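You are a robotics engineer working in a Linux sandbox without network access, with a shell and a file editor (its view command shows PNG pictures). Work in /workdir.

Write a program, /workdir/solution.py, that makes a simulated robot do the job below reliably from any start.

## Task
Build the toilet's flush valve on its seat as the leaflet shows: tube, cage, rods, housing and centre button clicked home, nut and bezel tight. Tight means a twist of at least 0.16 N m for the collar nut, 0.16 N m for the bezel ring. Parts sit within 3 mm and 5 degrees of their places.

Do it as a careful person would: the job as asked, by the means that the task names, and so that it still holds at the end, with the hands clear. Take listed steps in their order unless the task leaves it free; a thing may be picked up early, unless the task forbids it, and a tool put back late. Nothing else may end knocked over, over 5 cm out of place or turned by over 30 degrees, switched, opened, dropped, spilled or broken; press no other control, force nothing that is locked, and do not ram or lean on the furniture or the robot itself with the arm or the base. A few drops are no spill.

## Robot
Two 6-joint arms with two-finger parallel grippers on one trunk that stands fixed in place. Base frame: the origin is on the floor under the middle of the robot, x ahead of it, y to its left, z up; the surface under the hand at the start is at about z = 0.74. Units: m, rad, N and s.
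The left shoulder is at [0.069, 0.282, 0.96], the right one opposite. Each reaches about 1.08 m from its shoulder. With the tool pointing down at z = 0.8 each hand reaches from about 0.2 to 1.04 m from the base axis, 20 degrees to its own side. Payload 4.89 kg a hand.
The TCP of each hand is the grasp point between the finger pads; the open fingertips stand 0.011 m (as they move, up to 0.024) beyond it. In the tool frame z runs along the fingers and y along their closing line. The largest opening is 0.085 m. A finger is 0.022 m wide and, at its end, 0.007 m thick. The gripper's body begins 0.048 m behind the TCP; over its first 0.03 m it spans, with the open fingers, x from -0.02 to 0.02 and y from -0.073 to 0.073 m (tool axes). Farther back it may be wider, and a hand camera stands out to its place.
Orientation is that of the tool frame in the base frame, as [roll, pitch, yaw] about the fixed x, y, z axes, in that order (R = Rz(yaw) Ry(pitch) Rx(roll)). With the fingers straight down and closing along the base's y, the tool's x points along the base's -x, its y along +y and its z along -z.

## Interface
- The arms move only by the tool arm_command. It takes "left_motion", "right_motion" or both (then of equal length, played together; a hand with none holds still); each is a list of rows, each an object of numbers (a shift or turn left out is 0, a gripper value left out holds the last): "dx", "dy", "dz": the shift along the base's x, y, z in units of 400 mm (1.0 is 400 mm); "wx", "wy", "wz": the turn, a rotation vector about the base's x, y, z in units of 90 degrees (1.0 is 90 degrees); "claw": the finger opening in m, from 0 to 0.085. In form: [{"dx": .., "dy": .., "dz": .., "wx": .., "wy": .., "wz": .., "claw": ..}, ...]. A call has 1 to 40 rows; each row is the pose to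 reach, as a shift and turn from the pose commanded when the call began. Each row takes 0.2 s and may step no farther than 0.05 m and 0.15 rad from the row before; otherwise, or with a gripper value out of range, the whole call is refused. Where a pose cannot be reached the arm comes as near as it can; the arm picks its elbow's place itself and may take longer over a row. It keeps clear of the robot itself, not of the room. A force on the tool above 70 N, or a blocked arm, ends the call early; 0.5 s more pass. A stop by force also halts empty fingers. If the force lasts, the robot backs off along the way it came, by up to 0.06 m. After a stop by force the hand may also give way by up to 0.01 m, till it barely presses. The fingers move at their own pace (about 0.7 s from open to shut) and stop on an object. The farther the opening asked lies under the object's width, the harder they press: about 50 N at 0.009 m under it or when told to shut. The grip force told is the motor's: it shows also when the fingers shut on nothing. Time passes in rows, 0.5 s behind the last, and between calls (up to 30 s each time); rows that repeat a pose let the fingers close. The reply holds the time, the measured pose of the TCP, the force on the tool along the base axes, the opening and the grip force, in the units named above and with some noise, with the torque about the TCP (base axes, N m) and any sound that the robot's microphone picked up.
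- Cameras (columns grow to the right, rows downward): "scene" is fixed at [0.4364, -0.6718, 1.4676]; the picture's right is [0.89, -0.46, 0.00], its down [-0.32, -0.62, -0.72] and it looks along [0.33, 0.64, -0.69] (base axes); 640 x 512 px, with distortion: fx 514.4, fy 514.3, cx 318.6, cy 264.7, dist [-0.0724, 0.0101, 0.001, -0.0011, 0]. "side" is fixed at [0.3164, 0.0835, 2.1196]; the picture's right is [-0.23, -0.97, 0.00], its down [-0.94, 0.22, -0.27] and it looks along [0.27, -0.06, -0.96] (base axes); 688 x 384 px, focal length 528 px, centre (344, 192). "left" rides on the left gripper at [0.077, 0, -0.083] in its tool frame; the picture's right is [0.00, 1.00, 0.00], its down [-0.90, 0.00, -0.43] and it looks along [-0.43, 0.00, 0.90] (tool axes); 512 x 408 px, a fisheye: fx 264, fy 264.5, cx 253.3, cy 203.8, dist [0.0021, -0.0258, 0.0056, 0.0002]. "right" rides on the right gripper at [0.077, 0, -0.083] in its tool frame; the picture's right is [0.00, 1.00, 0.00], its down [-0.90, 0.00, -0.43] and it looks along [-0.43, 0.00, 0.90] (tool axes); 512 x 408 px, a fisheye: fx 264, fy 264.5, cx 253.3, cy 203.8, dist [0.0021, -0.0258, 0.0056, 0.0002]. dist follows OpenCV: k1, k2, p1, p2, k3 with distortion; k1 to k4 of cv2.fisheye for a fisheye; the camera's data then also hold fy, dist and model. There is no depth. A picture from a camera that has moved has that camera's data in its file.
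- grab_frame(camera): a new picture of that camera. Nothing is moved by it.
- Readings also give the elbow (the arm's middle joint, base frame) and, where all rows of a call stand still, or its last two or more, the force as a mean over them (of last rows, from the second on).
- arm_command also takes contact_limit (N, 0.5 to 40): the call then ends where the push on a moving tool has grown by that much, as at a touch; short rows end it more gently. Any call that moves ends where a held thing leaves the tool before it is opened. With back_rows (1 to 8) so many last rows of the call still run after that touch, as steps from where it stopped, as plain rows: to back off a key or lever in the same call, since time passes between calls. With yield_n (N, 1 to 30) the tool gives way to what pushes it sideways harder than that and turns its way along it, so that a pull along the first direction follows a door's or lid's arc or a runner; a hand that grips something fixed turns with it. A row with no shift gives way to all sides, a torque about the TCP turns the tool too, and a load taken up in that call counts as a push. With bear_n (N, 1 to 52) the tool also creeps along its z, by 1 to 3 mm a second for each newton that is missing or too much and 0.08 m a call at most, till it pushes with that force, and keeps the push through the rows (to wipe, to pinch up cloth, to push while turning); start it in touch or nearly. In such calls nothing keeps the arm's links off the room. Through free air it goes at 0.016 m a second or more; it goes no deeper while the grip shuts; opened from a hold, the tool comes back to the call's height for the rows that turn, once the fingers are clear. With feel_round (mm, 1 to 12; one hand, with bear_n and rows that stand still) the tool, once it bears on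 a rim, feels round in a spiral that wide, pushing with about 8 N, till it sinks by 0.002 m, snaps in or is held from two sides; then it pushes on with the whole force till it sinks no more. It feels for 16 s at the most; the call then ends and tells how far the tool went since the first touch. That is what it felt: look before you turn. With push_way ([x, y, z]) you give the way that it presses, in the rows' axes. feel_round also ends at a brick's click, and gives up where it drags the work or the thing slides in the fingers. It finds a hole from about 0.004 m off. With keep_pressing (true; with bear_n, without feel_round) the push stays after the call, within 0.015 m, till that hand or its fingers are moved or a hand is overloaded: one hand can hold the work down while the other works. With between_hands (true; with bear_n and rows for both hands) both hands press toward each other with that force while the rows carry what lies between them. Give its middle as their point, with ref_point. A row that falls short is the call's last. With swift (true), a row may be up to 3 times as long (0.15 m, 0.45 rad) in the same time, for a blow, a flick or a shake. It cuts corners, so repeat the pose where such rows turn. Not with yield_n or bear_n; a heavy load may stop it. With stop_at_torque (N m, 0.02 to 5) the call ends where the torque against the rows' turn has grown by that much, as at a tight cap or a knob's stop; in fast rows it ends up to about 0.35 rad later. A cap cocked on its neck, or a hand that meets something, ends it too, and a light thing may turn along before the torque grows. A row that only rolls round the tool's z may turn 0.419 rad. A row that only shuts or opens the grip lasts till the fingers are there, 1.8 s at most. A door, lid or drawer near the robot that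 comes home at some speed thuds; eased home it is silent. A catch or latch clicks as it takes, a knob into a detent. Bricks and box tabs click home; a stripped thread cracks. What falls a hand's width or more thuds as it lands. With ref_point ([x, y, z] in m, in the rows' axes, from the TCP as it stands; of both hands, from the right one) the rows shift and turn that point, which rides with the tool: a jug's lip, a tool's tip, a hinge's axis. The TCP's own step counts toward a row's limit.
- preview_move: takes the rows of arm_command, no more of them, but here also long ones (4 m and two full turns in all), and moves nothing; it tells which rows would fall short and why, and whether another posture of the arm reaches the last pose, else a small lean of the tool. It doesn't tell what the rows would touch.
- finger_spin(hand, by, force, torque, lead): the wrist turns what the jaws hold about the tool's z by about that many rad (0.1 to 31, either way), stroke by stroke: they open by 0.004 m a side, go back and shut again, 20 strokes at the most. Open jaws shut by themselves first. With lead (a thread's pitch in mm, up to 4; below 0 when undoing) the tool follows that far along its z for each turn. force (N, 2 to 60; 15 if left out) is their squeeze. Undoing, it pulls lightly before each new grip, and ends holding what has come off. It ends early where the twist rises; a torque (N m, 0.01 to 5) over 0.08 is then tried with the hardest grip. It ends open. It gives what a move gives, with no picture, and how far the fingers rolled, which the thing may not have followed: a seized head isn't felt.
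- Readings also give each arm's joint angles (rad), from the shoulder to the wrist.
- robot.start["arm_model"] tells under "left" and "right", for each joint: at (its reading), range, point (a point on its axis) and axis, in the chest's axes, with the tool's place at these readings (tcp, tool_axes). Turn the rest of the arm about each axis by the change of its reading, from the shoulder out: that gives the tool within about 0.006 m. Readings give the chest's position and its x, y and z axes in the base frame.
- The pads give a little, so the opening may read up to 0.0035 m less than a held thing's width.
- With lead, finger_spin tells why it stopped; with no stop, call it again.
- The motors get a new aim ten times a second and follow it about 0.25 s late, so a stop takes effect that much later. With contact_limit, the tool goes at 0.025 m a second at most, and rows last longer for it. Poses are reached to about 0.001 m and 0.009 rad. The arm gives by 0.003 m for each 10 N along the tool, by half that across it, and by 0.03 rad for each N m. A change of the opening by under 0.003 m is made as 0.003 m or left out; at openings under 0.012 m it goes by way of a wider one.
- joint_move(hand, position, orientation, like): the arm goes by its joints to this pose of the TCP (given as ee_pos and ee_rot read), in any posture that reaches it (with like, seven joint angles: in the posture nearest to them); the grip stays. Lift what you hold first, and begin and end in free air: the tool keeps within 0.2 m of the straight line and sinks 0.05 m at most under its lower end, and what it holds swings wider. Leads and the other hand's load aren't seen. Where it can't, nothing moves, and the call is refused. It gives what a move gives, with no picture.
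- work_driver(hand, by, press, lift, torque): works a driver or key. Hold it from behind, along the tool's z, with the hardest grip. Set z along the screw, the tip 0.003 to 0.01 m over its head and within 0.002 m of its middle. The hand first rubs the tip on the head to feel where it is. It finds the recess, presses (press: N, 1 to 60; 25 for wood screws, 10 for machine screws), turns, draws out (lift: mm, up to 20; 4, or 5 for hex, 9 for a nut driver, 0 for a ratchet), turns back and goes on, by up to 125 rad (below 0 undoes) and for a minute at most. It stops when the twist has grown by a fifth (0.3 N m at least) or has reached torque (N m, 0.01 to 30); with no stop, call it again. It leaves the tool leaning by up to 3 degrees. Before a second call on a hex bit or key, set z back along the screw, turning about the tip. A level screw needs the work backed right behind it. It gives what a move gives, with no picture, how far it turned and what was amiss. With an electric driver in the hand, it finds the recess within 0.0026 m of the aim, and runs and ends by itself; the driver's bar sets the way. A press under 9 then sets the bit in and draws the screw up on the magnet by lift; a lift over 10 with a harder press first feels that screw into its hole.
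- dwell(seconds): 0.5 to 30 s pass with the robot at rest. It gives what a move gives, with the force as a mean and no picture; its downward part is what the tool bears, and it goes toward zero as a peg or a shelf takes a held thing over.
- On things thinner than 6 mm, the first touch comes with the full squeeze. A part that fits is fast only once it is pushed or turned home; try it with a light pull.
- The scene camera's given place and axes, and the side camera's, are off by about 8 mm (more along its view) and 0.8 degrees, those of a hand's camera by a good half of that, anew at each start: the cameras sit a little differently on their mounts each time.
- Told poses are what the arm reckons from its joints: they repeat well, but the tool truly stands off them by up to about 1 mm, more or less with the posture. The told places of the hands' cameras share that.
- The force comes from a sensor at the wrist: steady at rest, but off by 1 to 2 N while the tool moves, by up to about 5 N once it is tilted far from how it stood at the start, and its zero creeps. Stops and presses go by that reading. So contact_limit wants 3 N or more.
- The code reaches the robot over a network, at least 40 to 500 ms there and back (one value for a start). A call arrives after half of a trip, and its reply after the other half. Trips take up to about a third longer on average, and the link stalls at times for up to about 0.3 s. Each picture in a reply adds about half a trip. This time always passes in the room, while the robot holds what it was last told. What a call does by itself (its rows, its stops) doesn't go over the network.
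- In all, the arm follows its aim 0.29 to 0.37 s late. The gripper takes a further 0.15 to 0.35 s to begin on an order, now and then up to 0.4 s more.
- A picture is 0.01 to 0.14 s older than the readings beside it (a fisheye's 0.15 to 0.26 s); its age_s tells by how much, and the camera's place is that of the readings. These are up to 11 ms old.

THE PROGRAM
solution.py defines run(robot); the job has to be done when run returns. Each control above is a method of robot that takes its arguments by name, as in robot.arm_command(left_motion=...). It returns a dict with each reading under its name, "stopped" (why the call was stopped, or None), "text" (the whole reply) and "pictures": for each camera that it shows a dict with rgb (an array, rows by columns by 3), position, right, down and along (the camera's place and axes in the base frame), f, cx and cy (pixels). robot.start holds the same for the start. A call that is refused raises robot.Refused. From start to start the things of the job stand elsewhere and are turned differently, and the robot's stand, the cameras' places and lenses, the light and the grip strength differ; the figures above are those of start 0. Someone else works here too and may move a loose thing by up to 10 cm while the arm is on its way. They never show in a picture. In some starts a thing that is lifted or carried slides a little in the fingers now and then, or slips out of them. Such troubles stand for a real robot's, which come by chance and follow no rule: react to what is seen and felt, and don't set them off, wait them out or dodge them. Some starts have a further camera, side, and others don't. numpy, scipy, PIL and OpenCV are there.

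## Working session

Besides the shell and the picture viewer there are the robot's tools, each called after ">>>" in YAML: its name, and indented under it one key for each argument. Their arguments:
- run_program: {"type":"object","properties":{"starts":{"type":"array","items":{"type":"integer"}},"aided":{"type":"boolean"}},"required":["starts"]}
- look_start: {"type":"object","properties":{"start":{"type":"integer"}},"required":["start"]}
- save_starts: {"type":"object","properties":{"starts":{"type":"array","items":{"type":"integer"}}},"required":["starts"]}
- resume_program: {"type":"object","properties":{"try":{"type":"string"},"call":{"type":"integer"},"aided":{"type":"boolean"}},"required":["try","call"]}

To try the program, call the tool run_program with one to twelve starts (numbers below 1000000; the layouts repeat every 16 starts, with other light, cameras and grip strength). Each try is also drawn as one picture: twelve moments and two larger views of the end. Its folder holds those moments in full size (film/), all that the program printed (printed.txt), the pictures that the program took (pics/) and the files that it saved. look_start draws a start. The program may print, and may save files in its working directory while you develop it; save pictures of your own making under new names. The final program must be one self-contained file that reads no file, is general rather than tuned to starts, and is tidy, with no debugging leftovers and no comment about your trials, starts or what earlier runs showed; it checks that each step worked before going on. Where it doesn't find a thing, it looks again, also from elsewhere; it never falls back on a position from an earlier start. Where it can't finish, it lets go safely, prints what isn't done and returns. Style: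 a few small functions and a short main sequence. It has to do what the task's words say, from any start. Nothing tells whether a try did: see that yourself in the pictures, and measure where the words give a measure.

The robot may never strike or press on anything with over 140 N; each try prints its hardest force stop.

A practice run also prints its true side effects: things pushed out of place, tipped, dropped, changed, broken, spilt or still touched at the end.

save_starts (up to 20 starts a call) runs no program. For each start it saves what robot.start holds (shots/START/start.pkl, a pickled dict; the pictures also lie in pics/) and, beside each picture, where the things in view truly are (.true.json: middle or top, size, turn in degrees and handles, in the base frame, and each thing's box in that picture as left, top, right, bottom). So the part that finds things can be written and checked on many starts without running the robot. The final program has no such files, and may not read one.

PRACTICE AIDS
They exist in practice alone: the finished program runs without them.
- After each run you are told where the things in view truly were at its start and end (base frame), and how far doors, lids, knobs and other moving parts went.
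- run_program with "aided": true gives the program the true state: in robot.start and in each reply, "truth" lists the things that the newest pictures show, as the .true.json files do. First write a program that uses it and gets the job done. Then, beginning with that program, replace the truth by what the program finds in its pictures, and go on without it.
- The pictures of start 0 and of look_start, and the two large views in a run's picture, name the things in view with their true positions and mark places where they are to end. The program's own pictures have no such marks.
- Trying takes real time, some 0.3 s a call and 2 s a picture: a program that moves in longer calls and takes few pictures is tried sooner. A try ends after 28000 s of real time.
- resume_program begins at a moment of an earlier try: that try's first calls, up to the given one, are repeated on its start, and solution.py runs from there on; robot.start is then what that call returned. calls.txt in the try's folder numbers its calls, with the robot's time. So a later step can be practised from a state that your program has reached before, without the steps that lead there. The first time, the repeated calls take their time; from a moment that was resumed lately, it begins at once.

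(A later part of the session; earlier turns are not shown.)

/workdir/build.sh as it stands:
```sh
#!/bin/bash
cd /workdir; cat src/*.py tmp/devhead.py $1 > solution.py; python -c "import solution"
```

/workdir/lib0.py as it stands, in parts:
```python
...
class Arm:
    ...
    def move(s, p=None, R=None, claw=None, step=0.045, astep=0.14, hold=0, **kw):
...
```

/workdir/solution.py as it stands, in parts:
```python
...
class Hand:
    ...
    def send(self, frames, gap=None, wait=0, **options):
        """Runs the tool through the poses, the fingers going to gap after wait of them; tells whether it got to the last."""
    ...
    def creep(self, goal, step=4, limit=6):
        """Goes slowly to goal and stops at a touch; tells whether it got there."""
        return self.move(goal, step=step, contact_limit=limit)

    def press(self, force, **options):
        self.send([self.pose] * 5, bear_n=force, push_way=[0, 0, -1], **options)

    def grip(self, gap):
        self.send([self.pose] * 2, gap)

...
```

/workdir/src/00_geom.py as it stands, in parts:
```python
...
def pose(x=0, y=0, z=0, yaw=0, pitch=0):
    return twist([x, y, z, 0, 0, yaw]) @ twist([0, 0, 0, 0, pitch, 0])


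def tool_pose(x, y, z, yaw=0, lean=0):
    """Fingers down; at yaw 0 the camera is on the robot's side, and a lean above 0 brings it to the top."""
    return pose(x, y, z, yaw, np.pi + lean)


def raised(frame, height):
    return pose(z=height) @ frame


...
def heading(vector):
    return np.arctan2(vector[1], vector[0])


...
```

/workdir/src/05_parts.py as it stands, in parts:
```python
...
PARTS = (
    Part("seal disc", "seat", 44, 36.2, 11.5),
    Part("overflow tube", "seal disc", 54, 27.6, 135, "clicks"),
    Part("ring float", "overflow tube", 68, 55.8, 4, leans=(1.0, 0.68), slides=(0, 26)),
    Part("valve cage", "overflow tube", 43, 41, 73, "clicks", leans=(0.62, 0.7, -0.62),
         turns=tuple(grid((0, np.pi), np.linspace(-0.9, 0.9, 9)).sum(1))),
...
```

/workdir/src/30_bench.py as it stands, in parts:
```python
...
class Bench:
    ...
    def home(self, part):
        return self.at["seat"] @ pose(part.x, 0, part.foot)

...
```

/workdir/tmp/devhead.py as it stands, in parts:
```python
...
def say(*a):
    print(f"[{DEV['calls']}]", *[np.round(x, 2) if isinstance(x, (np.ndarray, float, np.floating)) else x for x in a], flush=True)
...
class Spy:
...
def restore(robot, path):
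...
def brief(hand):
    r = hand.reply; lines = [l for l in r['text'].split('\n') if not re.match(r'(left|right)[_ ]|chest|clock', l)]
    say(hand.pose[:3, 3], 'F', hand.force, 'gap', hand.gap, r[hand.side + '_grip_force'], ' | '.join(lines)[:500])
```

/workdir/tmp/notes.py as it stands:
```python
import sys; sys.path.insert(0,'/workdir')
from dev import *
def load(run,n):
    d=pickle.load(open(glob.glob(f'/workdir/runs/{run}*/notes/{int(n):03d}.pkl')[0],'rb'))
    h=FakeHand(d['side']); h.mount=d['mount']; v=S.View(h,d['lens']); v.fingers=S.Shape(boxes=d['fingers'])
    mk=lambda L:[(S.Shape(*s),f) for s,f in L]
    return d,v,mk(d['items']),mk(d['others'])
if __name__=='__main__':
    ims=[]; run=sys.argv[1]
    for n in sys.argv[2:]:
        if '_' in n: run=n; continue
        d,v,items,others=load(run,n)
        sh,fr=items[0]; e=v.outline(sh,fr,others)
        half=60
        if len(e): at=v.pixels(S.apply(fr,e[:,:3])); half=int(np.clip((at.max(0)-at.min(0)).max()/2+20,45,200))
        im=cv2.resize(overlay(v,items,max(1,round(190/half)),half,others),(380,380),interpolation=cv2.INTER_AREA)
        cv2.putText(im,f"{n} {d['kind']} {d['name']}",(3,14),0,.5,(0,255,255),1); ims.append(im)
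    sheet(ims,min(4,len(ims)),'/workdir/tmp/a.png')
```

```bash
cd /workdir && awk '/^=== 210/,/^=== 216/' runs/015_start4/replies.txt | grep -v "^left\|elbow\|chest" | cut -c1-250; python tmp/notes.py 015_start4 3 6 11 12
```

```text
=== 210 arm_command {'contact_limit': 6}
clock: 628.4
right_ee_pos: [0.6203, 0.0512, 0.9703]
right_ee_rot: [-3.138, -0.014, -1.571]
right_force: [-1.7, -0.3, 0.4]
right_wrist_torque: [0.04, -0.21, 0.0]
right_finger_gap: 0.0402
right_grip_force: 46.3
right_joint angles: [0.52, 0.604, 0.0, 1.216, 1.817, 1.585, -1.051]
right joints allow a turn about the tool's z of: [4.014, -1.92]
stopped in row 12 (right hand): the force on the tool changed by as much as was asked; the commanded pose now lies on the row's line, as far along as the tool got
=== 211 finger_spin {'hand': 'right', 'by': 6.28, 'lead': 2, 'force': 20, 'torque': 0.2}
clock: 648.8
right_ee_pos: [0.6198, 0.0502, 0.9706]
right_ee_rot: [-3.136, 0.01, 1.569]
right_force: [-1.3, -0.4, 0.8]
right_mean force: [-1.33, -0.33, 0.97]
right_wrist_torque: [0.08, -0.19, 0.0]
right_finger_gap: 0.0597
right_grip_force: 0.1
right_joint angles: [0.517, 0.604, 0.0, 1.215, 1.81, 1.578, 2.089]
fingers rolled: 6.283
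strokes: 3
=== 212 finger_spin {'hand': 'right', 'by': 6.28, 'lead': 2, 'force': 20, 'torque': 0.2}
clock: 678.1
right_ee_pos: [0.6199, 0.0505, 0.9711]
right_ee_rot: [-3.126, 0.011, 1.562]
right_force: [-1.7, -0.7, 0.3]
right_mean force: [-1.72, -0.88, 0.22]
right_wrist_torque: [0.1, -0.21, 0.0]
right_finger_gap: 0.0597
right_grip_force: 0.1
right_joint angles: [0.515, 0.609, 0.0, 1.203, 1.792, 1.573, 2.094]
fingers rolled: 6.283
strokes: 3
=== 213 finger_spin {'hand': 'right', 'by': 6.28, 'lead': 2, 'force': 20, 'torque': 0.2}
clock: 707.2
right_ee_pos: [0.6206, 0.0511, 0.9717]
right_ee_rot: [-3.133, 0.005, 1.573]
right_force: [-1.5, 0.0, 0.7]
right_mean force: [-1.58, -0.12, 1.06]
right_wrist_torque: [-0.01, -0.2, 0.01]
right_finger_gap: 0.0589
right_grip_force: 0.2
right_joint angles: [0.515, 0.606, 0.0, 1.21, 1.805, 1.571, 2.084]
fingers rolled: 6.283
strokes: 3
=== 214 finger_spin {'hand': 'right', 'by': 6.28, 'lead': 2, 'force': 20, 'torque': 0.2}
clock: 734.2
right_ee_pos: [0.6209, 0.0509, 0.9727]
right_ee_rot: [-3.135, -0.005, 1.571]
right_force: [0.0, -0.4, 0.5]
right_wrist_torque: [0.04, 0.0, 0.02]
right_finger_gap: 0.0398
right_grip_force: 47.3
right_joint angles: [0.511, 0.602, 0.0, 1.215, 1.813, 1.564, 2.082]
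heard: pop
fingers rolled: 6.283
strokes: 3
stopped: it has come off its thread and is still held
=== 215 arm_command {}
clock: 736.0
right_ee_pos: [0.6211, 0.0511, 1.0085]
right_ee_rot: [-3.129, 0.002, 1.574]
right_force: [-1.2, -0.3, 0.2]
right_wrist_torque: [-0.01, -0.17, 0.01]
right_finger_gap: 0.0004
right_grip_force: 2.4
right_joint angles: [0.513, 0.588, 0.0, 1.141, 1.717, 1.566, 2.08]
right joints allow a turn about the tool's z of: [0.873, -5.061]
heard: snap
stopped in row 7 (right hand): the held thing left the tool; the commanded pose is now the measured one
=== 216 grab_frame {'camera': 'right'}
```

View /workdir/tmp/a.png

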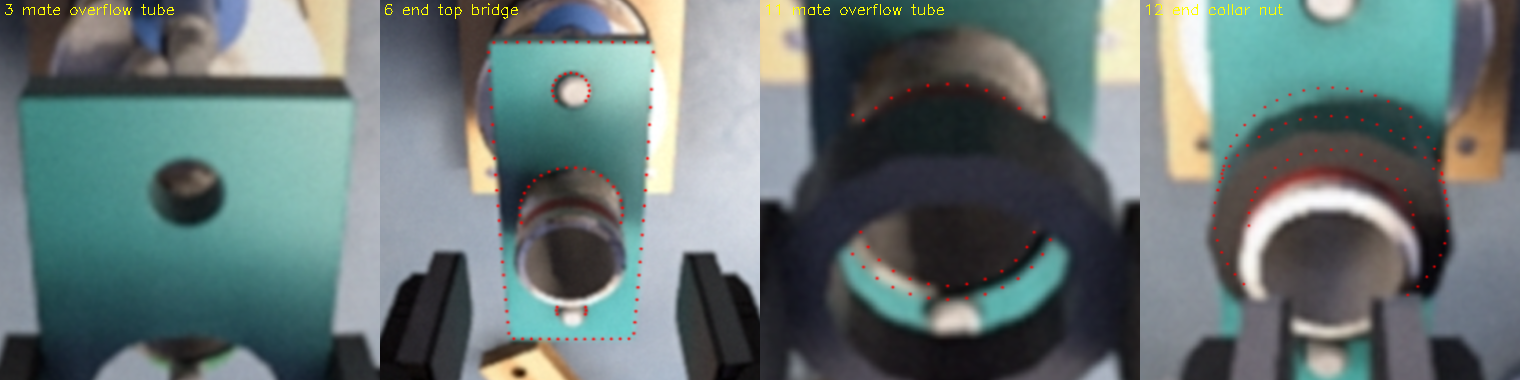

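```bash
cd /workdir && ls runs/015_start4 runs/015_start4/pics | head -30; ls tmp runs/004_start15 | head -80; awk '/^=== 168/,/^=== 170/' runs/013_start4/replies.txt | grep -v "^right\|elbow\|chest" | cut -c1-250
```

```text
runs/015_start4:
calls.txt
film
film.png
notes
pics
printed.txt
replies.txt
solution.py
state_195.pkl
state_196.pkl
state_199.pkl
state_209.pkl
state_210.pkl
state_216.pkl

runs/015_start4/pics:
226_left.json
226_left.png
229_right.json
229_right.png
235_right.json
235_right.png
237_right.json
237_right.png
242_right.json
242_right.png
244_right.json
244_right.png
250_right.json
runs/004_start15:
calls.txt
film
film.png
pics
printed.txt
solution.py
survey15.pkl

tmp:
a.png
at0.pkl
at1.pkl
at10.pkl
at11.pkl
at12.pkl
at13.pkl
at14.pkl
at15.pkl
at2.pkl
at3.pkl
at4.pkl
at5.pkl
at6.pkl
at7.pkl
at8.pkl
at9.pkl
b.png
b.txt
btn.py
c.txt
cal.py
cal15.pkl
devhead.py
fit.py
g.py
l0.png
l1.png
l2.png
l3.png
l4.png
leaf.png
m.py
main1.py
meas.py
meas2.py
mkat.py
notes.py
plan.py
rect.py
sc0.png
sc1.png
sc2.png
sc3.png
survey_main.py
t1.py
t2.py
t3.py
=== 168 arm_command {'contact_limit': 6}
clock: 510.1
left_ee_pos: [0.6173, 0.0958, 0.8988]
left_ee_rot: [3.138, 0.203, 1.834]
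left_force: [-0.5, 0.7, 1.4]
left_wrist_torque: [-0.15, -0.03, -0.02]
left_finger_gap: 0.0215
left_grip_force: 27.3
left_joint angles: [0.25, 0.421, 0.0, 1.754, 2.278, 1.396, -1.047]
left joints allow a turn about the tool's z of: [1.92, -4.014]
heard: pop
stopped in row 40 (left hand): the force on the tool changed by as much as was asked; the commanded pose now lies on the row's line, as far along as the tool got
=== 169 arm_command {}
clock: 511.6
left_ee_pos: [0.6173, 0.0958, 0.8988]
left_ee_rot: [3.14, 0.203, 1.834]
left_force: [-0.2, 0.6, -0.1]
left_mean force: [-0.1, 0.54, -0.01]
left_wrist_torque: [-0.09, -0.08, 0.0]
left_finger_gap: 0.0289
left_grip_force: 0.1
left_joint angles: [0.25, 0.421, 0.0, 1.754, 2.278, 1.396, -1.047]
left joints allow a turn about the tool's z of: [1.92, -4.014]
=== 170 arm_command {}
```

View /workdir/tmp/leaf.png

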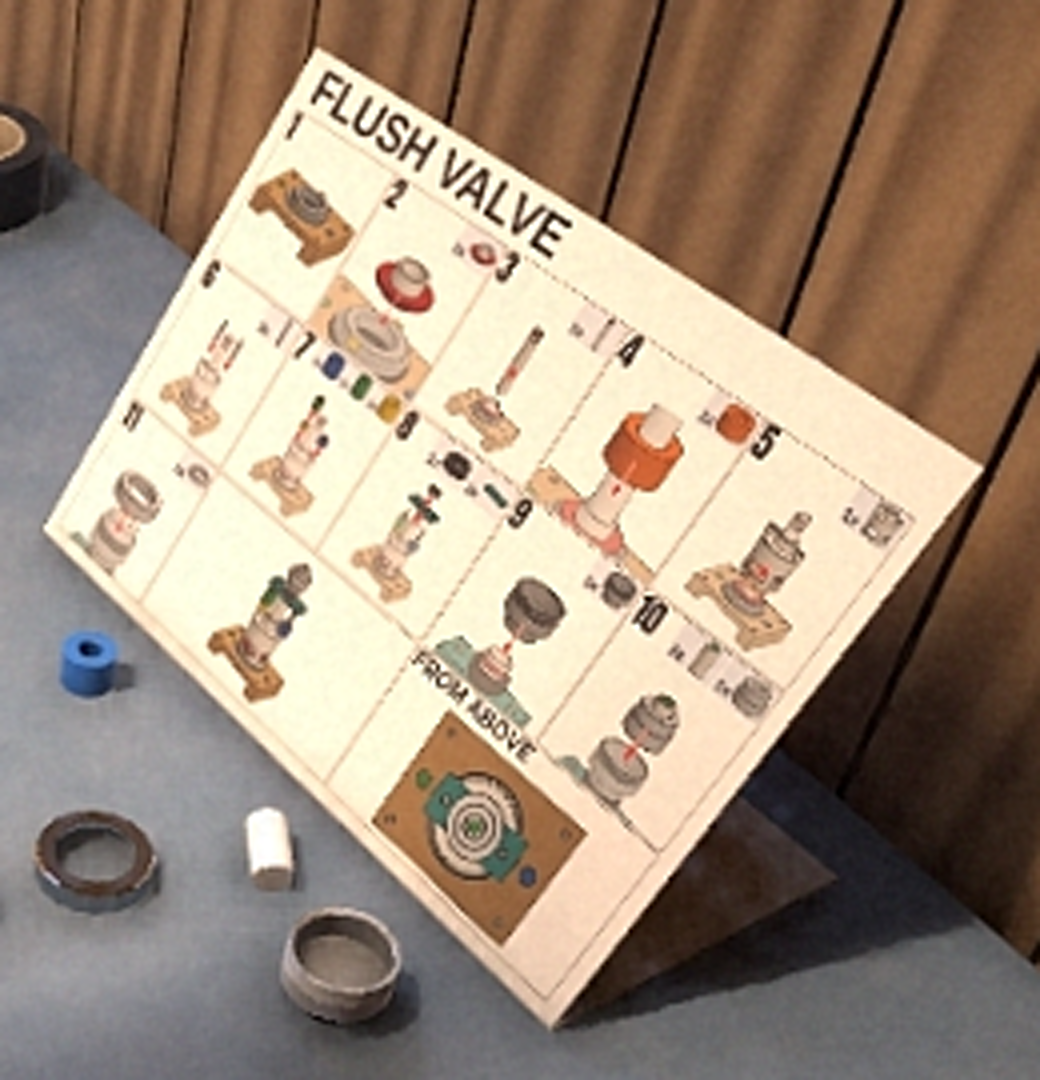

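```bash
cd /workdir && cat >> tmp/devhead.py <<'E'
def truths(robot, *names):
    seen = {}
    for cam in ('scene', 'side', 'left', 'right'):
        try: r = robot.grab_frame(camera=cam)
        except robot.Refused: continue
        t = r.get('truth'); t = t.get('things', t) if isinstance(t, dict) else t
        for x in t or []: seen[x['name']] = x
        if all(n in seen for n in names): break
    say(' ; '.join(f"{n}: z {seen[n]['centre'][2]} yaw {seen[n]['yaw']}" + ''.join(f' {k}={v}' for k, v in seen[n].items() if k not in ('name', 'centre', 'yaw', 'size', 'box', 'foot_top_z')) for n in names if n in seen))
E
cat > tmp/main1.py <<'E'

def run(robot):
    robot = Spy(robot)
    bench, ex = restore(robot, '/workdir/runs/015_start4/state_210.pkl')
    hand = bench.hands[1]
    N = ('collar nut', 'overflow tube', 'seal disc', 'top bridge')
    truths(robot, *N)
    for k in range(4):
        rows = [hand.pose @ pose(yaw=0.1 * i) for i in range(1, 9)]
        hand.send(rows + rows[-1:] * 2, bear_n=6, push_way=[0, 0, -1]); brief(hand); say('torque', hand.reply['right_wrist_torque'])
        truths(robot, *N)
    for k in range(2):
        rows = [hand.pose @ pose(yaw=-0.1 * i) for i in range(1, 9)]
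        hand.send(rows + rows[-1:] * 2, bear_n=6, push_way=[0, 0, -1]); brief(hand); say('torque', hand.reply['right_wrist_torque'])
        truths(robot, *N)
E
./build.sh tmp/main1.py
```

```text
(no output)
```

>>> resume_program:
  try: "015_start4"
  call: 210
  aided: true

```text
start 4: the program ran to its end; ended at 645 s after 13 calls; force stops 0; side effects: dual nut is still touched; picture: runs/016_start4/film.png
truly, at the start (base frame, m): seal disc middle [0.787, 0.125, 0.752], turned 27.0 degrees; ring float middle [0.475, 0.111, 0.755], turned 146.0 degrees; stop collar middle [0.808, 0.391, 0.748], turned 38.0 degrees; small float middle [0.807, 0.271, 0.756], turned 175.0 degrees; slider weight middle [0.505, 0.372, 0.751], turned -139.0 degrees; top bridge middle [0.798, -0.066, 0.745], turned -175.0 degrees; ring button middle [0.483, -0.125, 0.754], turned -109.0 degrees; overflow tube middle [0.618, 0.386, 0.83], turned -61.0 degrees; valve cage middle [0.492, 0.238, 0.786], turned -2.0 degrees; guide rod middle [0.642, 0.344, 0.787], turned -61.0 degrees; guide rod middle [0.662, 0.308, 0.787], turned -61.0 degrees; collar nut middle [0.724, -0.311, 0.746], turned -117.0 degrees; button housing middle [0.556, -0.173, 0.756], turned 96.0 degrees; centre button middle [0.506, -0.041, 0.75], turned 79.0 degrees; bezel ring middle [0.723, -0.171, 0.747], turned 113.0 degrees; parts holder middle [0.639, 0.35, 0.751], turned -61.0 degrees
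truly, at the end (base frame, m): seal disc middle [0.621, 0.05, 0.796], turned 21.0 degrees; stop collar middle [0.62, 0.088, 0.875], turned -50.0 degrees; small float middle [0.62, 0.088, 0.899], turned 100.0 degrees; slider weight middle [0.62, 0.013, 0.878], turned -70.0 degrees; top bridge middle [0.62, 0.051, 0.931], turned -90.0 degrees; ring button middle [0.483, -0.125, 0.754], turned -109.0 degrees; overflow tube middle [0.621, 0.051, 0.878], turned -97.0 degrees; valve cage middle [0.62, 0.05, 0.829], turned -90.0 degrees; guide rod middle [0.62, 0.013, 0.899], turned 15.0 degrees; guide rod middle [0.62, 0.087, 0.899], turned -106.0 degrees; collar nut middle [0.621, 0.051, 0.948], turned -119.0 degrees; button housing middle [0.556, -0.173, 0.756], turned 96.0 degrees; centre button middle [0.506, -0.041, 0.75], turned 79.0 degrees; bezel ring middle [0.723, -0.171, 0.747], turned 113.0 degrees; parts holder middle [0.639, 0.35, 0.751], turned -61.0 degrees; leaflet middle [0.981, -0.046, 0.873], turned -89.0 degrees
[211] collar nut: z 0.949 yaw -27.0 tilt=1 ; overflow tube: z 0.878 yaw -92.0 tilt=1 ; seal disc: z 0.796 yaw 26.0 tilt=1 ; top bridge: z 0.931 yaw -90.0 tilt=0
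[212] [620.2  51.2 969.5] F [-2.8 -0.7  6.7] gap 40.2 46.8 
[212] torque [-0.07, -0.11, 0.03]
[213] collar nut: z 0.948 yaw -73.0 tilt=0 ; overflow tube: z 0.878 yaw -97.0 tilt=0 ; seal disc: z 0.796 yaw 21.0 tilt=0 ; top bridge: z 0.931 yaw -90.0 tilt=0
[214] [620.2  51.3 969.5] F [-1.9 -0.8  4.5] gap 40.2 46.6 
[214] torque [0.0, -0.15, 0.04]
[215] collar nut: z 0.948 yaw -119.0 tilt=0 ; overflow tube: z 0.878 yaw -98.0 tilt=0 ; seal disc: z 0.796 yaw 20.0 tilt=0 ; top bridge: z 0.931 yaw -90.0 tilt=0
[216] [620.   51.4 969.2] F [-2.7 -0.7  5.4] gap 40.2 46.8 
[216] torque [-0.07, -0.19, 0.04]
[217] collar nut: z 0.947 yaw -165.0 tilt=0 ; overflow tube: z 0.878 yaw -98.0 tilt=0 ; seal disc: z 0.796 yaw 20.0 tilt=0 ; top bridge: z 0.931 yaw -90.0 tilt=0
[218] [620.4  51.3 968.7] F [-3.  -0.3  6.8] gap 40.2 46.4 
[218] torque [0.06, -0.11, 0.04]
[219] collar nut: z 0.947 yaw 149.0 tilt=0 ; overflow tube: z 0.878 yaw -99.0 tilt=0 ; seal disc: z 0.796 yaw 19.0 tilt=0 ; top bridge: z 0.931 yaw -90.0 tilt=0
[220] [620.3  51.1 968.9] F [-2.2 -0.6  5.9] gap 40.2 46.2 
[220] torque [-0.13, -0.11, -0.04]
[221] collar nut: z 0.947 yaw -165.0 tilt=0 ; overflow tube: z 0.878 yaw -97.0 tilt=0 ; seal disc: z 0.796 yaw 21.0 tilt=0 ; top bridge: z 0.931 yaw -90.0 tilt=0
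[222] [620.3  51.1 969.6] F [-2.5 -2.1  6.4] gap 40.2 47.2 
[222] torque [0.04, -0.13, -0.03]
[223] collar nut: z 0.948 yaw -119.0 tilt=0 ; overflow tube: z 0.878 yaw -97.0 tilt=0 ; seal disc: z 0.796 yaw 21.0 tilt=0 ; top bridge: z 0.931 yaw -90.0 tilt=0
```

```bash
cd /workdir
cat > tmp/main1.py <<'E'

def run(robot):
    robot = Spy(robot)
    bench, ex = restore(robot, '/workdir/runs/015_start4/state_210.pkl')
    hand = bench.hands[1]
    N = ('collar nut', 'overflow tube')
    tight = 0
    for stroke in range(4):
        hand.grip(50)
        back = -2.8 - hand.reply['right_joint angles'][-1]
        hand.send([hand.pose @ pose(yaw=a) for a in np.linspace(0, back, 18)[1:]] + [hand.pose @ pose(yaw=back)] * 2)
        hand.grip(31); brief(hand)
        for k in range(4):
            rows = [hand.pose @ pose(yaw=0.1 * i) for i in range(0, 15)]
            done = hand.send(rows + rows[-1:] * 2, bear_n=20, push_way=[0, 0, -1], stop_at_torque=0.2); brief(hand); say('torque', hand.reply['right_wrist_torque'], hand.reply['right_joint angles'][-1])
            truths(robot, *N)
            tight += not done
            if tight == 2: return
E
./build.sh tmp/main1.py
```

```text
(no output)
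```

>>> resume_program:
  try: "015_start4"
  call: 210
  aided: true

```text
start 4: the program ran to its end; ended at 670 s after 18 calls; force stops 0; side effects: dual bridge is still touched; dual nut is still touched; picture: runs/017_start4/film.png
truly, at the start (base frame, m): seal disc middle [0.787, 0.125, 0.752], turned 27.0 degrees; ring float middle [0.475, 0.111, 0.755], turned 146.0 degrees; stop collar middle [0.808, 0.391, 0.748], turned 38.0 degrees; small float middle [0.807, 0.271, 0.756], turned 175.0 degrees; slider weight middle [0.505, 0.372, 0.751], turned -139.0 degrees; top bridge middle [0.798, -0.066, 0.745], turned -175.0 degrees; ring button middle [0.483, -0.125, 0.754], turned -109.0 degrees; overflow tube middle [0.618, 0.386, 0.83], turned -61.0 degrees; valve cage middle [0.492, 0.238, 0.786], turned -2.0 degrees; guide rod middle [0.642, 0.344, 0.787], turned -61.0 degrees; guide rod middle [0.662, 0.308, 0.787], turned -61.0 degrees; collar nut middle [0.724, -0.311, 0.746], turned -117.0 degrees; button housing middle [0.556, -0.173, 0.756], turned 96.0 degrees; centre button middle [0.506, -0.041, 0.75], turned 79.0 degrees; bezel ring middle [0.723, -0.171, 0.747], turned 113.0 degrees; parts holder middle [0.639, 0.35, 0.751], turned -61.0 degrees
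truly, at the end (base frame, m): seal disc middle [0.62, 0.049, 0.797], turned 31.0 degrees; stop collar middle [0.622, 0.088, 0.876], turned -57.0 degrees; small float middle [0.626, 0.089, 0.9], turned 88.0 degrees; slider weight middle [0.619, 0.015, 0.878], turned -72.0 degrees; top bridge middle [0.622, 0.053, 0.933], turned -102.0 degrees; ring button middle [0.483, -0.125, 0.754], turned -109.0 degrees; overflow tube middle [0.622, 0.052, 0.879], turned -88.0 degrees; valve cage middle [0.621, 0.051, 0.829], turned -90.0 degrees; guide rod middle [0.617, 0.015, 0.9], turned -3.0 degrees; guide rod middle [0.626, 0.088, 0.9], turned -124.0 degrees; collar nut middle [0.623, 0.054, 0.947], turned -107.0 degrees; button housing middle [0.556, -0.173, 0.756], turned 96.0 degrees; centre button middle [0.506, -0.041, 0.75], turned 79.0 degrees; bezel ring middle [0.723, -0.171, 0.747], turned 113.0 degrees; parts holder middle [0.639, 0.35, 0.751], turned -61.0 degrees; leaflet middle [0.981, -0.046, 0.873], turned -89.0 degrees
[213] [620.8  51.1 970.7] F [-1.4 -0.5  1.2] gap 40.6 41.6 
[214] [620.8  50.3 969.9] F [-3.5 -3.6 20.5] gap 40.6 40.4 
[214] torque [-0.1, 0.06, 0.01] -1.4
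[215] collar nut: z 0.948 yaw -107.0 tilt=0 ; overflow tube: z 0.878 yaw -93.0 tilt=0
[216] [620.3  51.  968.9] F [-4.2 -2.5 20.2] gap 40.6 40.6 
[216] torque [-0.06, -0.1, 0.0] -0.0
[217] collar nut: z 0.947 yaw 174.0 tilt=0 ; overflow tube: z 0.878 yaw -93.0 tilt=0
[218] [620.3  51.1 968.3] F [-3.1 -2.2 19.9] gap 40.6 40.1 
[218] torque [-0.06, -0.04, 0.05] 1.4
[219] collar nut: z 0.947 yaw 94.0 tilt=0 ; overflow tube: z 0.878 yaw -93.0 tilt=0
[220] [621.1  51.6 966.9] F [-3.4 -2.7 19.3] gap 40.2 38.5 
[220] torque [0.07, -0.06, 0.03] 2.81
[221] collar nut: z 0.946 yaw 17.0 tilt=0 ; overflow tube: z 0.878 yaw -93.0 tilt=0
[224] [621.4  51.5 961.5] F [ 0.1 -0.1  9.7] gap 40.6 39.7 
[225] [621.5  49.6 960.4] F [-1.3 -0.2  0.6] gap 40.2 38.5 stopped in row 16 (right hand): the torque grew by the amount asked; the commanded pose is now the measured one
[225] torque [0.02, -0.17, -0.02] -1.46
[226] collar nut: z 0.947 yaw -63.0 tilt=2 ; overflow tube: z 0.879 yaw -91.0 tilt=2
[227] [621.1  49.6 960.3] F [-1.5 -1.5  1.8] gap 40.2 38.6 stopped in row 10 (right hand): the torque grew by the amount asked; the commanded pose is now the measured one
[227] torque [0.0, -0.08, -0.01] -0.7
[228] collar nut: z 0.947 yaw -107.0 tilt=2 ; overflow tube: z 0.879 yaw -88.0 tilt=2
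```

```bash
cd /workdir && awk '/^=== 220/,/^=== 226/' runs/017_start4/replies.txt | grep -v "^left\|elbow\|chest\|joint\|grip_force" | cut -c1-200 | paste -sd' ' | sed 's/=== /\n/g'; awk '/^=== 212/,/^=== 216/' runs/016_start4/replies.txt | grep -v "^left\|elbow\|chest\|joint\|grip_force" | cut -c1-200 | paste -sd' ' | sed 's/=== /\n/g'
```

```text
220 arm_command {'bear_n': 20, 'push_way': [0, 0, -1], 'stop_at_torque': 0.2} clock: 652.8 right_ee_pos: [0.6211, 0.0516, 0.9669] right_ee_rot: [3.122, -0.002, 0.857] right_force: [-3.4, -2.7, 19.3] right_mean force: [-2.98, -2.01, 19.6] right_wrist_torque: [0.07, -0.06, 0.03] right_finger_gap: 0.0402 
221 grab_frame {'camera': 'scene'} taken 
222 arm_command {} clock: 654.9 right_ee_pos: [0.6211, 0.0516, 0.9669] right_ee_rot: [3.122, -0.002, 0.857] right_force: [-1.6, -0.2, 0.4] right_mean force: [-1.55, -0.23, 0.72] right_wrist_torque: [0.04, -0.2, 0.01] right_finger_gap: 0.0499 
223 arm_command {} clock: 659.4 right_ee_pos: [0.6214, 0.0512, 0.9601] right_ee_rot: [3.136, -0.009, 0.182] right_force: [0.8, 0.9, 7.0] right_mean force: [0.5, 0.38, 6.7] right_wrist_torque: [0.12, -0.18, -0.12] right_finger_gap: 0.0499 heard: pop, pop 
224 arm_command {} clock: 661.3 right_ee_pos: [0.6214, 0.0515, 0.9615] right_ee_rot: [3.136, -0.012, 0.183] right_force: [0.1, -0.1, 9.7] right_mean force: [0.19, 0.43, 8.79] right_wrist_torque: [0.28, -0.15, -0.01] right_finger_gap: 0.0406 
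225 arm_command {'bear_n': 20, 'push_way': [0, 0, -1], 'stop_at_torque': 0.2} clock: 666.9 right_ee_pos: [0.6215, 0.0496, 0.9604] right_ee_rot: [-3.138, -0.008, -1.166] right_force: [-1.3, -0.2, 0.6] right_wrist_torque: [0.02, -0.17, -0.02] right_finger_gap: 0.0402 stopped in row 16 (right hand): the torque grew by the amount asked; the commanded pose is now the measured one 
226 grab_frame {'camera': 'scene'}

212 arm_command {'bear_n': 6, 'push_way': [0, 0, -1]} clock: 631.3 right_ee_pos: [0.6202, 0.0512, 0.9695] right_ee_rot: [-3.138, -0.005, -2.373] right_force: [-2.8, -0.7, 6.7] right_mean force: [-2.89, -0.91, 5.55] right_wrist_torque: [-0.07, -0.11, 0.03] right_finger_gap: 0.0402 
213 grab_frame {'camera': 'scene'} taken 
214 arm_command {'bear_n': 6, 'push_way': [0, 0, -1]} clock: 634.1 right_ee_pos: [0.6202, 0.0513, 0.9695] right_ee_rot: [-3.135, 0.0, 3.112] right_force: [-1.9, -0.8, 4.5] right_mean force: [-2.32, -1.01, 5.45] right_wrist_torque: [0.0, -0.15, 0.04] right_finger_gap: 0.0402 
215 grab_frame {'camera': 'scene'} taken 
216 arm_command {'bear_n': 6, 'push_way': [0, 0, -1]}
```

```bash
cd /workdir
grep -c heard runs/014_start4/replies.txt runs/015_start4/replies.txt; sed -n 160,172p runs/013_start4/calls.txt
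cat > tmp/main1.py <<'E'

def run(robot):
    robot = Spy(robot)
    bench, ex = restore(robot, '/workdir/runs/013_start4/state_168.pkl')
    hand = bench.hands[0]; home, held = ex['home'], ex['held']
    for h in list(range(70, 0, -6)) + [1, -1, -3]:
        hand.creep(raised(home, h) @ inv(held), step=3)
        say(h, (hand.pose @ held - home)[:3, 3], hand.force, hand.reply['left_wrist_torque'], re.findall('heard.*', hand.reply['text']), bool(hand.reply['stopped']))
E
./build.sh tmp/main1.py
```

```text
runs/014_start4/replies.txt:1
runs/015_start4/replies.txt:2
160 482.8 s grab_frame
161 488.0 s arm_command
162 489.4 s arm_command
163 491.9 s arm_command
164 499.0 s arm_command
165 499.1 s grab_frame
166 501.3 s arm_command
167 501.4 s grab_frame
168 510.1 s arm_command
169 511.6 s arm_command
170 514.3 s arm_command
171 514.4 s grab_frame
172 521.5 s arm_command
```

>>> resume_program:
  try: "013_start4"
  call: 167

```text
start 4: the program ran to its end; ended at 530 s after 15 calls; force stops 0; side effects: dual stop is still touched; picture: runs/018_start4/film.png
truly, at the start (base frame, m): seal disc middle [0.787, 0.125, 0.752], turned 27.0 degrees; ring float middle [0.475, 0.111, 0.755], turned 146.0 degrees; stop collar middle [0.808, 0.391, 0.748], turned 38.0 degrees; small float middle [0.807, 0.271, 0.756], turned 175.0 degrees; slider weight middle [0.505, 0.372, 0.751], turned -139.0 degrees; top bridge middle [0.798, -0.066, 0.745], turned -175.0 degrees; ring button middle [0.483, -0.125, 0.754], turned -109.0 degrees; overflow tube middle [0.618, 0.386, 0.83], turned -61.0 degrees; valve cage middle [0.492, 0.238, 0.786], turned -2.0 degrees; guide rod middle [0.642, 0.344, 0.787], turned -61.0 degrees; guide rod middle [0.662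, 0.308, 0.787], turned -61.0 degrees; collar nut middle [0.724, -0.311, 0.746], turned -117.0 degrees; button housing middle [0.556, -0.173, 0.756], turned 96.0 degrees; centre button middle [0.506, -0.041, 0.75], turned 79.0 degrees; bezel ring middle [0.723, -0.171, 0.747], turned 113.0 degrees; parts holder middle [0.639, 0.35, 0.751], turned -61.0 degrees
truly, at the end (base frame, m): seal disc middle [0.621, 0.05, 0.796], turned 28.0 degrees; stop collar middle [0.62, 0.088, 0.875], turned -50.0 degrees; small float middle [0.807, 0.271, 0.756], turned 175.0 degrees; slider weight middle [0.62, 0.013, 0.878], turned -70.0 degrees; top bridge middle [0.798, -0.066, 0.745], turned -175.0 degrees; ring button middle [0.483, -0.125, 0.754], turned -109.0 degrees; overflow tube middle [0.621, 0.05, 0.878], turned -90.0 degrees; valve cage middle [0.62, 0.05, 0.829], turned -90.0 degrees; guide rod middle [0.62, 0.013, 0.899], turned 15.0 degrees; guide rod middle [0.62, 0.087, 0.899], turned -106.0 degrees; collar nut middle [0.724, -0.311, 0.746], turned -117.0 degrees; button housing middle [0.556, -0.173, 0.756], turned 96.0 degrees; centre button middle [0.506, -0.041, 0.75], turned 79.0 degrees; bezel ring middle [0.723, -0.171, 0.747], turned 113.0 degrees; parts holder middle [0.639, 0.35, 0.751], turned -61.0 degrees; leaflet middle [0.981, -0.046, 0.873], turned -89.0 degrees
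[169] 70 [-0.19 -0.23 70.91] [-0.2  0.8 -0.1] [-0.1, -0.05, -0.03] [] False
[170] 64 [-0.04  0.03 64.29] [-0.2  1.   0.1] [-0.15, -0.05, -0.01] [] False
[171] 58 [-0.14  0.07 58.9 ] [ 0.1 -0.1  2.6] [-0.14, -0.12, -0.02] [] False
[172] 52 [-0.03 -0.13 51.05] [-0.2  0.5  0. ] [-0.09, -0.05, 0.0] ['heard: pop'] False
[173] 46 [-0.76  0.28 45.97] [ 0.1  0.9 -0.6] [-0.14, -0.02, -0.02] [] True
[174] 40 [ 0.41 -0.71 40.7 ] [-0.2  0.5 -0.4] [-0.08, -0.06, -0.01] [] False
[175] 34 [-0.22  0.24 34.35] [-0.1  0.6 -0.2] [-0.09, -0.05, -0.01] [] False
[176] 28 [-0.33  0.32 27.52] [-0.1  0.7  0. ] [-0.12, -0.04, -0.02] [] False
[177] 22 [ 0.51 -0.11 21.9 ] [ 0.1  0.  -0.3] [-0.01, -0.02, -0.01] [] False
[178] 16 [-0.01  0.45 16.45] [-0.4  0.6 -0.2] [-0.09, -0.1, -0.01] [] False
[179] 10 [ 0.01 -0.71  9.3 ] [0.2 0.7 0.1] [-0.09, -0.01, -0.05] [] False
[180] 4 [0.02 0.66 4.25] [ 0.5 -0.4  0.4] [-0.1, -0.07, -0.01] [] False
[181] 1 [-0.16  0.28  1.07] [0.4 0.4 0.2] [-0.14, -0.07, -0.02] [] False
[182] -1 [ 0.2  -0.25  0.63] [0.1 0.  4.2] [-0.1, -0.01, -0.01] [] False
[183] -3 [ 0.25 -0.46  0.73] [-0.2  0.8  0.2] [-0.14, -0.08, -0.01] [] True
```

```bash
cd /workdir && cat > tmp/main1.py <<'E'

def run(robot):
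    robot = Spy(robot)
    bench, ex = restore(robot, '/workdir/runs/013_start4/state_168.pkl')
    hand = bench.hands[0]
    hand.grip(30); hand.move(raised(hand.pose, 110))
    for part, yaw in ((PARTS[4], -1.57), (PARTS[5], -1.57)):
        top = bench.home(part) @ pose(np.sign(part.x) * 2, 0, 82.6)
        tool = tool_pose(*top[:3, 3], yaw) @ pose(z=-24.1)
        hand.move(raised(tool, 50), 0); hand.move(raised(tool, 6))
        hand.creep(raised(tool, -5), step=2); brief(hand); say((hand.pose - tool)[:3, 3])
        for f in (10, 20, 30):
            hand.press(f); brief(hand)
        hand.move(raised(tool, 50)); brief(hand)
E
./build.sh tmp/main1.py
```

```text
(no output)
```

>>> resume_program:
  try: "018_start4"
  call: 182

```text
start 4: the program ran to its end; ended at 560 s after 16 calls; force stops 0; side effects: none; picture: runs/019_start4/film.png
truly, at the start (base frame, m): seal disc middle [0.787, 0.125, 0.752], turned 27.0 degrees; ring float middle [0.475, 0.111, 0.755], turned 146.0 degrees; stop collar middle [0.808, 0.391, 0.748], turned 38.0 degrees; small float middle [0.807, 0.271, 0.756], turned 175.0 degrees; slider weight middle [0.505, 0.372, 0.751], turned -139.0 degrees; top bridge middle [0.798, -0.066, 0.745], turned -175.0 degrees; ring button middle [0.483, -0.125, 0.754], turned -109.0 degrees; overflow tube middle [0.618, 0.386, 0.83], turned -61.0 degrees; valve cage middle [0.492, 0.238, 0.786], turned -2.0 degrees; guide rod middle [0.642, 0.344, 0.787], turned -61.0 degrees; guide rod middle [0.662, 0.308, 0.787], turned -61.0 degrees; collar nut middle [0.724, -0.311, 0.746], turned -117.0 degrees; button housing middle [0.556, -0.173, 0.756], turned 96.0 degrees; centre button middle [0.506, -0.041, 0.75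], turned 79.0 degrees; bezel ring middle [0.723, -0.171, 0.747], turned 113.0 degrees; parts holder middle [0.639, 0.35, 0.751], turned -61.0 degrees
truly, at the end (base frame, m): seal disc middle [0.621, 0.05, 0.796], turned 28.0 degrees; stop collar middle [0.62, 0.087, 0.875], turned -49.0 degrees; small float middle [0.807, 0.271, 0.756], turned 175.0 degrees; slider weight middle [0.62, 0.013, 0.878], turned -70.0 degrees; top bridge middle [0.798, -0.066, 0.745], turned -175.0 degrees; ring button middle [0.483, -0.125, 0.754], turned -109.0 degrees; overflow tube middle [0.621, 0.05, 0.878], turned -90.0 degrees; valve cage middle [0.62, 0.05, 0.829], turned -90.0 degrees; guide rod middle [0.62, 0.013, 0.899], turned 15.0 degrees; guide rod middle [0.62, 0.087, 0.899], turned -106.0 degrees; collar nut middle [0.724, -0.311, 0.746], turned -117.0 degrees; button housing middle [0.556, -0.173, 0.756], turned 96.0 degrees; centre button middle [0.506, -0.041, 0.75], turned 79.0 degrees; bezel ring middle [0.723, -0.171, 0.747], turned 113.0 degrees; leaflet middle [0.981, -0.046, 0.873], turned -89.0 degrees; parts holder middle [0.639, 0.35, 0.751], turned -61.0 degrees
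[173] [620.6  89.7 964. ] F [0.  0.6 1. ] gap 0.0 38.0 stopped in row 9 (left hand): the force on the tool changed by as much as was asked; the commanded pose now lies on the row's line, as far along as the tool got
[173] [ 0.59 -0.08 -0.75]
[174] [621.   89.2 964. ] F [-0.2  0.4 10.1] gap 0.0 37.9 
[175] [621.6  89.2 964. ] F [-1.1  0.7 20.1] gap 0.0 37.8 
[176] [621.3  89.1 963.9] F [-1.5  2.1 28.8] gap 0.0 38.0 heard: snap
[177] [ 618.7   90.3 1000.8] F [ 0.4  0.5 -0.4] gap 0.0 38.7 
[180] [619.8  11.7 964.3] F [ 0.1 -0.2  0.7] gap 0.0 38.7 stopped in row 10 (left hand): the force on the tool changed by as much as was asked; the commanded pose now lies on the row's line, as far along as the tool got
[180] [-0.15 -0.08 -0.45]
[181] [619.7  11.7 964.2] F [-0.5 -0.2 10.1] gap 0.0 38.3 
[182] [620.1  11.8 964.1] F [-3.2 -0.7 20. ] gap 0.0 37.6 
[183] [619.9  11.5 964. ] F [-3.3  0.8 29.6] gap 0.0 38.3 
[184] [619.9  13.  999.4] F [ 0.8  0.2 -0.6] gap 0.0 38.2
```

```bash
cd /workdir
cat > tmp/main1.py <<'E'

def run(robot):
    robot = Spy(robot)
    bench, ex = restore(robot, '/workdir/runs/015_start4/state_210.pkl')
    hand = bench.hands[1]
    N = ('collar nut', 'overflow tube', 'top bridge')
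    tight = 0
    for stroke in range(4):
        here = hand.pose
        hand.grip(50)
        back = -2.8 - hand.reply['right_joint angles'][-1]
        hand.send([raised(here, 20)] + [raised(here, 20) @ pose(yaw=a) for a in np.linspace(0, back, 18)] + [raised(here, 20) @ pose(yaw=back)] * 2); brief(hand)
        hand.move(tool_pose(620.3, 50.8, here[2, 3], heading((here @ pose(yaw=back))[:, 1]) - np.pi / 2), step=6)
        hand.grip(31); brief(hand)
        for k in range(4):
            rows = [hand.pose @ pose(yaw=0.1 * i) for i in range(0, 15)]
            done = hand.send(rows + rows[-1:] * 2, bear_n=20, push_way=[0, 0, -1], stop_at_torque=0.2); brief(hand); say('torque', hand.reply['right_wrist_torque'], hand.reply['right_joint angles'][-1])
            truths(robot, *N)
            tight += not done
            if tight == 2: return
E
./build.sh tmp/main1.py
```

```text
(no output)
```

>>> resume_program:
  try: "015_start4"
  call: 210
  aided: true

```text
start 4: the program ran to its end; ended at 731 s after 46 calls; force stops 0; side effects: dual nut is still touched; picture: runs/020_start4/film.png
truly, at the start (base frame, m): seal disc middle [0.787, 0.125, 0.752], turned 27.0 degrees; ring float middle [0.475, 0.111, 0.755], turned 146.0 degrees; stop collar middle [0.808, 0.391, 0.748], turned 38.0 degrees; small float middle [0.807, 0.271, 0.756], turned 175.0 degrees; slider weight middle [0.505, 0.372, 0.751], turned -139.0 degrees; top bridge middle [0.798, -0.066, 0.745], turned -175.0 degrees; ring button middle [0.483, -0.125, 0.754], turned -109.0 degrees; overflow tube middle [0.618, 0.386, 0.83], turned -61.0 degrees; valve cage middle [0.492, 0.238, 0.786], turned -2.0 degrees; guide rod middle [0.642, 0.344, 0.787], turned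 -61.0 degrees; guide rod middle [0.662, 0.308, 0.787], turned -61.0 degrees; collar nut middle [0.724, -0.311, 0.746], turned -117.0 degrees; button housing middle [0.556, -0.173, 0.756], turned 96.0 degrees; centre button middle [0.506, -0.041, 0.75], turned 79.0 degrees; bezel ring middle [0.723, -0.171, 0.747], turned 113.0 degrees; parts holder middle [0.639, 0.35, 0.751], turned -61.0 degrees
truly, at the end (base frame, m): seal disc middle [0.621, 0.051, 0.796], turned 9.0 degrees; stop collar middle [0.62, 0.088, 0.875], turned -50.0 degrees; small float middle [0.62, 0.088, 0.899], turned 100.0 degrees; slider weight middle [0.62, 0.013, 0.878], turned -70.0 degrees; top bridge middle [0.62, 0.05, 0.931], turned -90.0 degrees; ring button middle [0.483, -0.125, 0.754], turned -109.0 degrees; overflow tube middle [0.621, 0.051, 0.878], turned -118.0 degrees; valve cage middle [0.62, 0.05, 0.829], turned -90.0 degrees; guide rod middle [0.62, 0.013, 0.899], turned 15.0 degrees; guide rod middle [0.62, 0.087, 0.899], turned -106.0 degrees; collar nut middle [0.62, 0.051, 0.942], turned -44.0 degrees; button housing middle [0.556, -0.173, 0.756], turned 96.0 degrees; centre button middle [0.506, -0.041, 0.75], turned 79.0 degrees; bezel ring middle [0.723, -0.171, 0.747], turned 113.0 degrees; parts holder middle [0.639, 0.35, 0.751], turned -61.0 degrees; leaflet middle [0.981, -0.046, 0.873], turned -89.0 degrees
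 tilt=0 ; top bridge: z 0.931 yaw -90.0 tilt=0
[231] [620.2  50.8 966.4] F [-2.7 -1.3 21.5] gap 40.2 46.8 
[231] torque [-0.19, 0.18, 0.04] 1.4
[232] collar nut: z 0.945 yaw 132.0 tilt=0 ; overflow tube: z 0.878 yaw -94.0 tilt=0 ; top bridge: z 0.931 yaw -90.0 tilt=0
[233] [620.4  50.7 965.5] F [-3.6 -2.6 20.6] gap 40.2 46.1 
[233] torque [-0.03, -0.13, 0.04] 2.8
[234] collar nut: z 0.945 yaw 51.0 tilt=0 ; overflow tube: z 0.878 yaw -94.0 tilt=0 ; top bridge: z 0.931 yaw -90.0 tilt=0
[236] [620.4  50.8 975.5] F [-1.4 -0.5  0.8] gap 49.5 0.0 
[238] [619.7  50.4 965.9] F [-1.9  0.1  0.8] gap 41.0 42.8 
[239] [620.1  51.2 965.3] F [-3.3  0.7 20.5] gap 41.0 42.8 
[239] torque [-0.09, 0.23, 0.05] -1.4
[240] collar nut: z 0.944 yaw -29.0 tilt=0 ; overflow tube: z 0.878 yaw -95.0 tilt=0 ; top bridge: z 0.931 yaw -90.0 tilt=0
[241] [620.9  50.9 964.9] F [-0.7 -0.8 19. ] gap 41.0 43.0 
[241] torque [-0.05, -0.1, 0.04] 0.0
[242] collar nut: z 0.944 yaw -110.0 tilt=0 ; overflow tube: z 0.878 yaw -95.0 tilt=0 ; top bridge: z 0.931 yaw -90.0 tilt=0
[243] [620.6  50.3 963.9] F [-1.9 -4.4 18.2] gap 41.0 42.9 
[243] torque [-0.1, -0.15, 0.03] 1.39
[244] collar nut: z 0.943 yaw 170.0 tilt=0 ; overflow tube: z 0.878 yaw -95.0 tilt=0 ; top bridge: z 0.931 yaw -90.0 tilt=0
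[245] [620.1  50.  963.3] F [-5.2 -3.  19.7] gap 41.0 42.6 
[245] torque [-0.14, -0.33, 0.03] 2.8
[246] collar nut: z 0.943 yaw 89.0 tilt=0 ; overflow tube: z 0.878 yaw -95.0 tilt=0 ; top bridge: z 0.931 yaw -90.0 tilt=0
[248] [619.9  51.1 973.6] F [-1.6  0.1 -0.1] gap 49.5 0.1 
[250] [620.4  50.4 963.7] F [-1.4  0.   0.8] gap 41.0 42.8 
[251] [620.3  50.8 962.7] F [-3.1 -2.9 20.6] gap 41.0 42.9 
[251] torque [0.03, 0.2, 0.06] -1.4
[252] collar nut: z 0.942 yaw 9.0 tilt=0 ; overflow tube: z 0.878 yaw -95.0 tilt=0 ; top bridge: z 0.931 yaw -90.0 tilt=0
[253] [620.6  50.8 961.8] F [ 0.  -0.6  1. ] gap 41.0 41.9 stopped in row 12 (right hand): the torque grew by the amount asked; the commanded pose is now the measured one
[253] torque [0.05, -0.08, 0.0] -0.5
[254] collar nut: z 0.942 yaw -40.0 tilt=0 ; overflow tube: z 0.878 yaw -114.0 tilt=0 ; top bridge: z 0.931 yaw -90.0 tilt=0
[255] [620.2  51.  960.9] F [-0.2  0.3  1.2] gap 40.6 41.2 stopped in row 4 (right hand): the torque grew by the amount asked; the commanded pose is now the measured one
[255] torque [-0.07, -0.02, 0.01] -0.38
[256] collar nut: z 0.942 yaw -44.0 tilt=0 ; overflow tube: z 0.878 yaw -118.0 tilt=0 ; top bridge: z 0.931 yaw -90.0 tilt=0
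```

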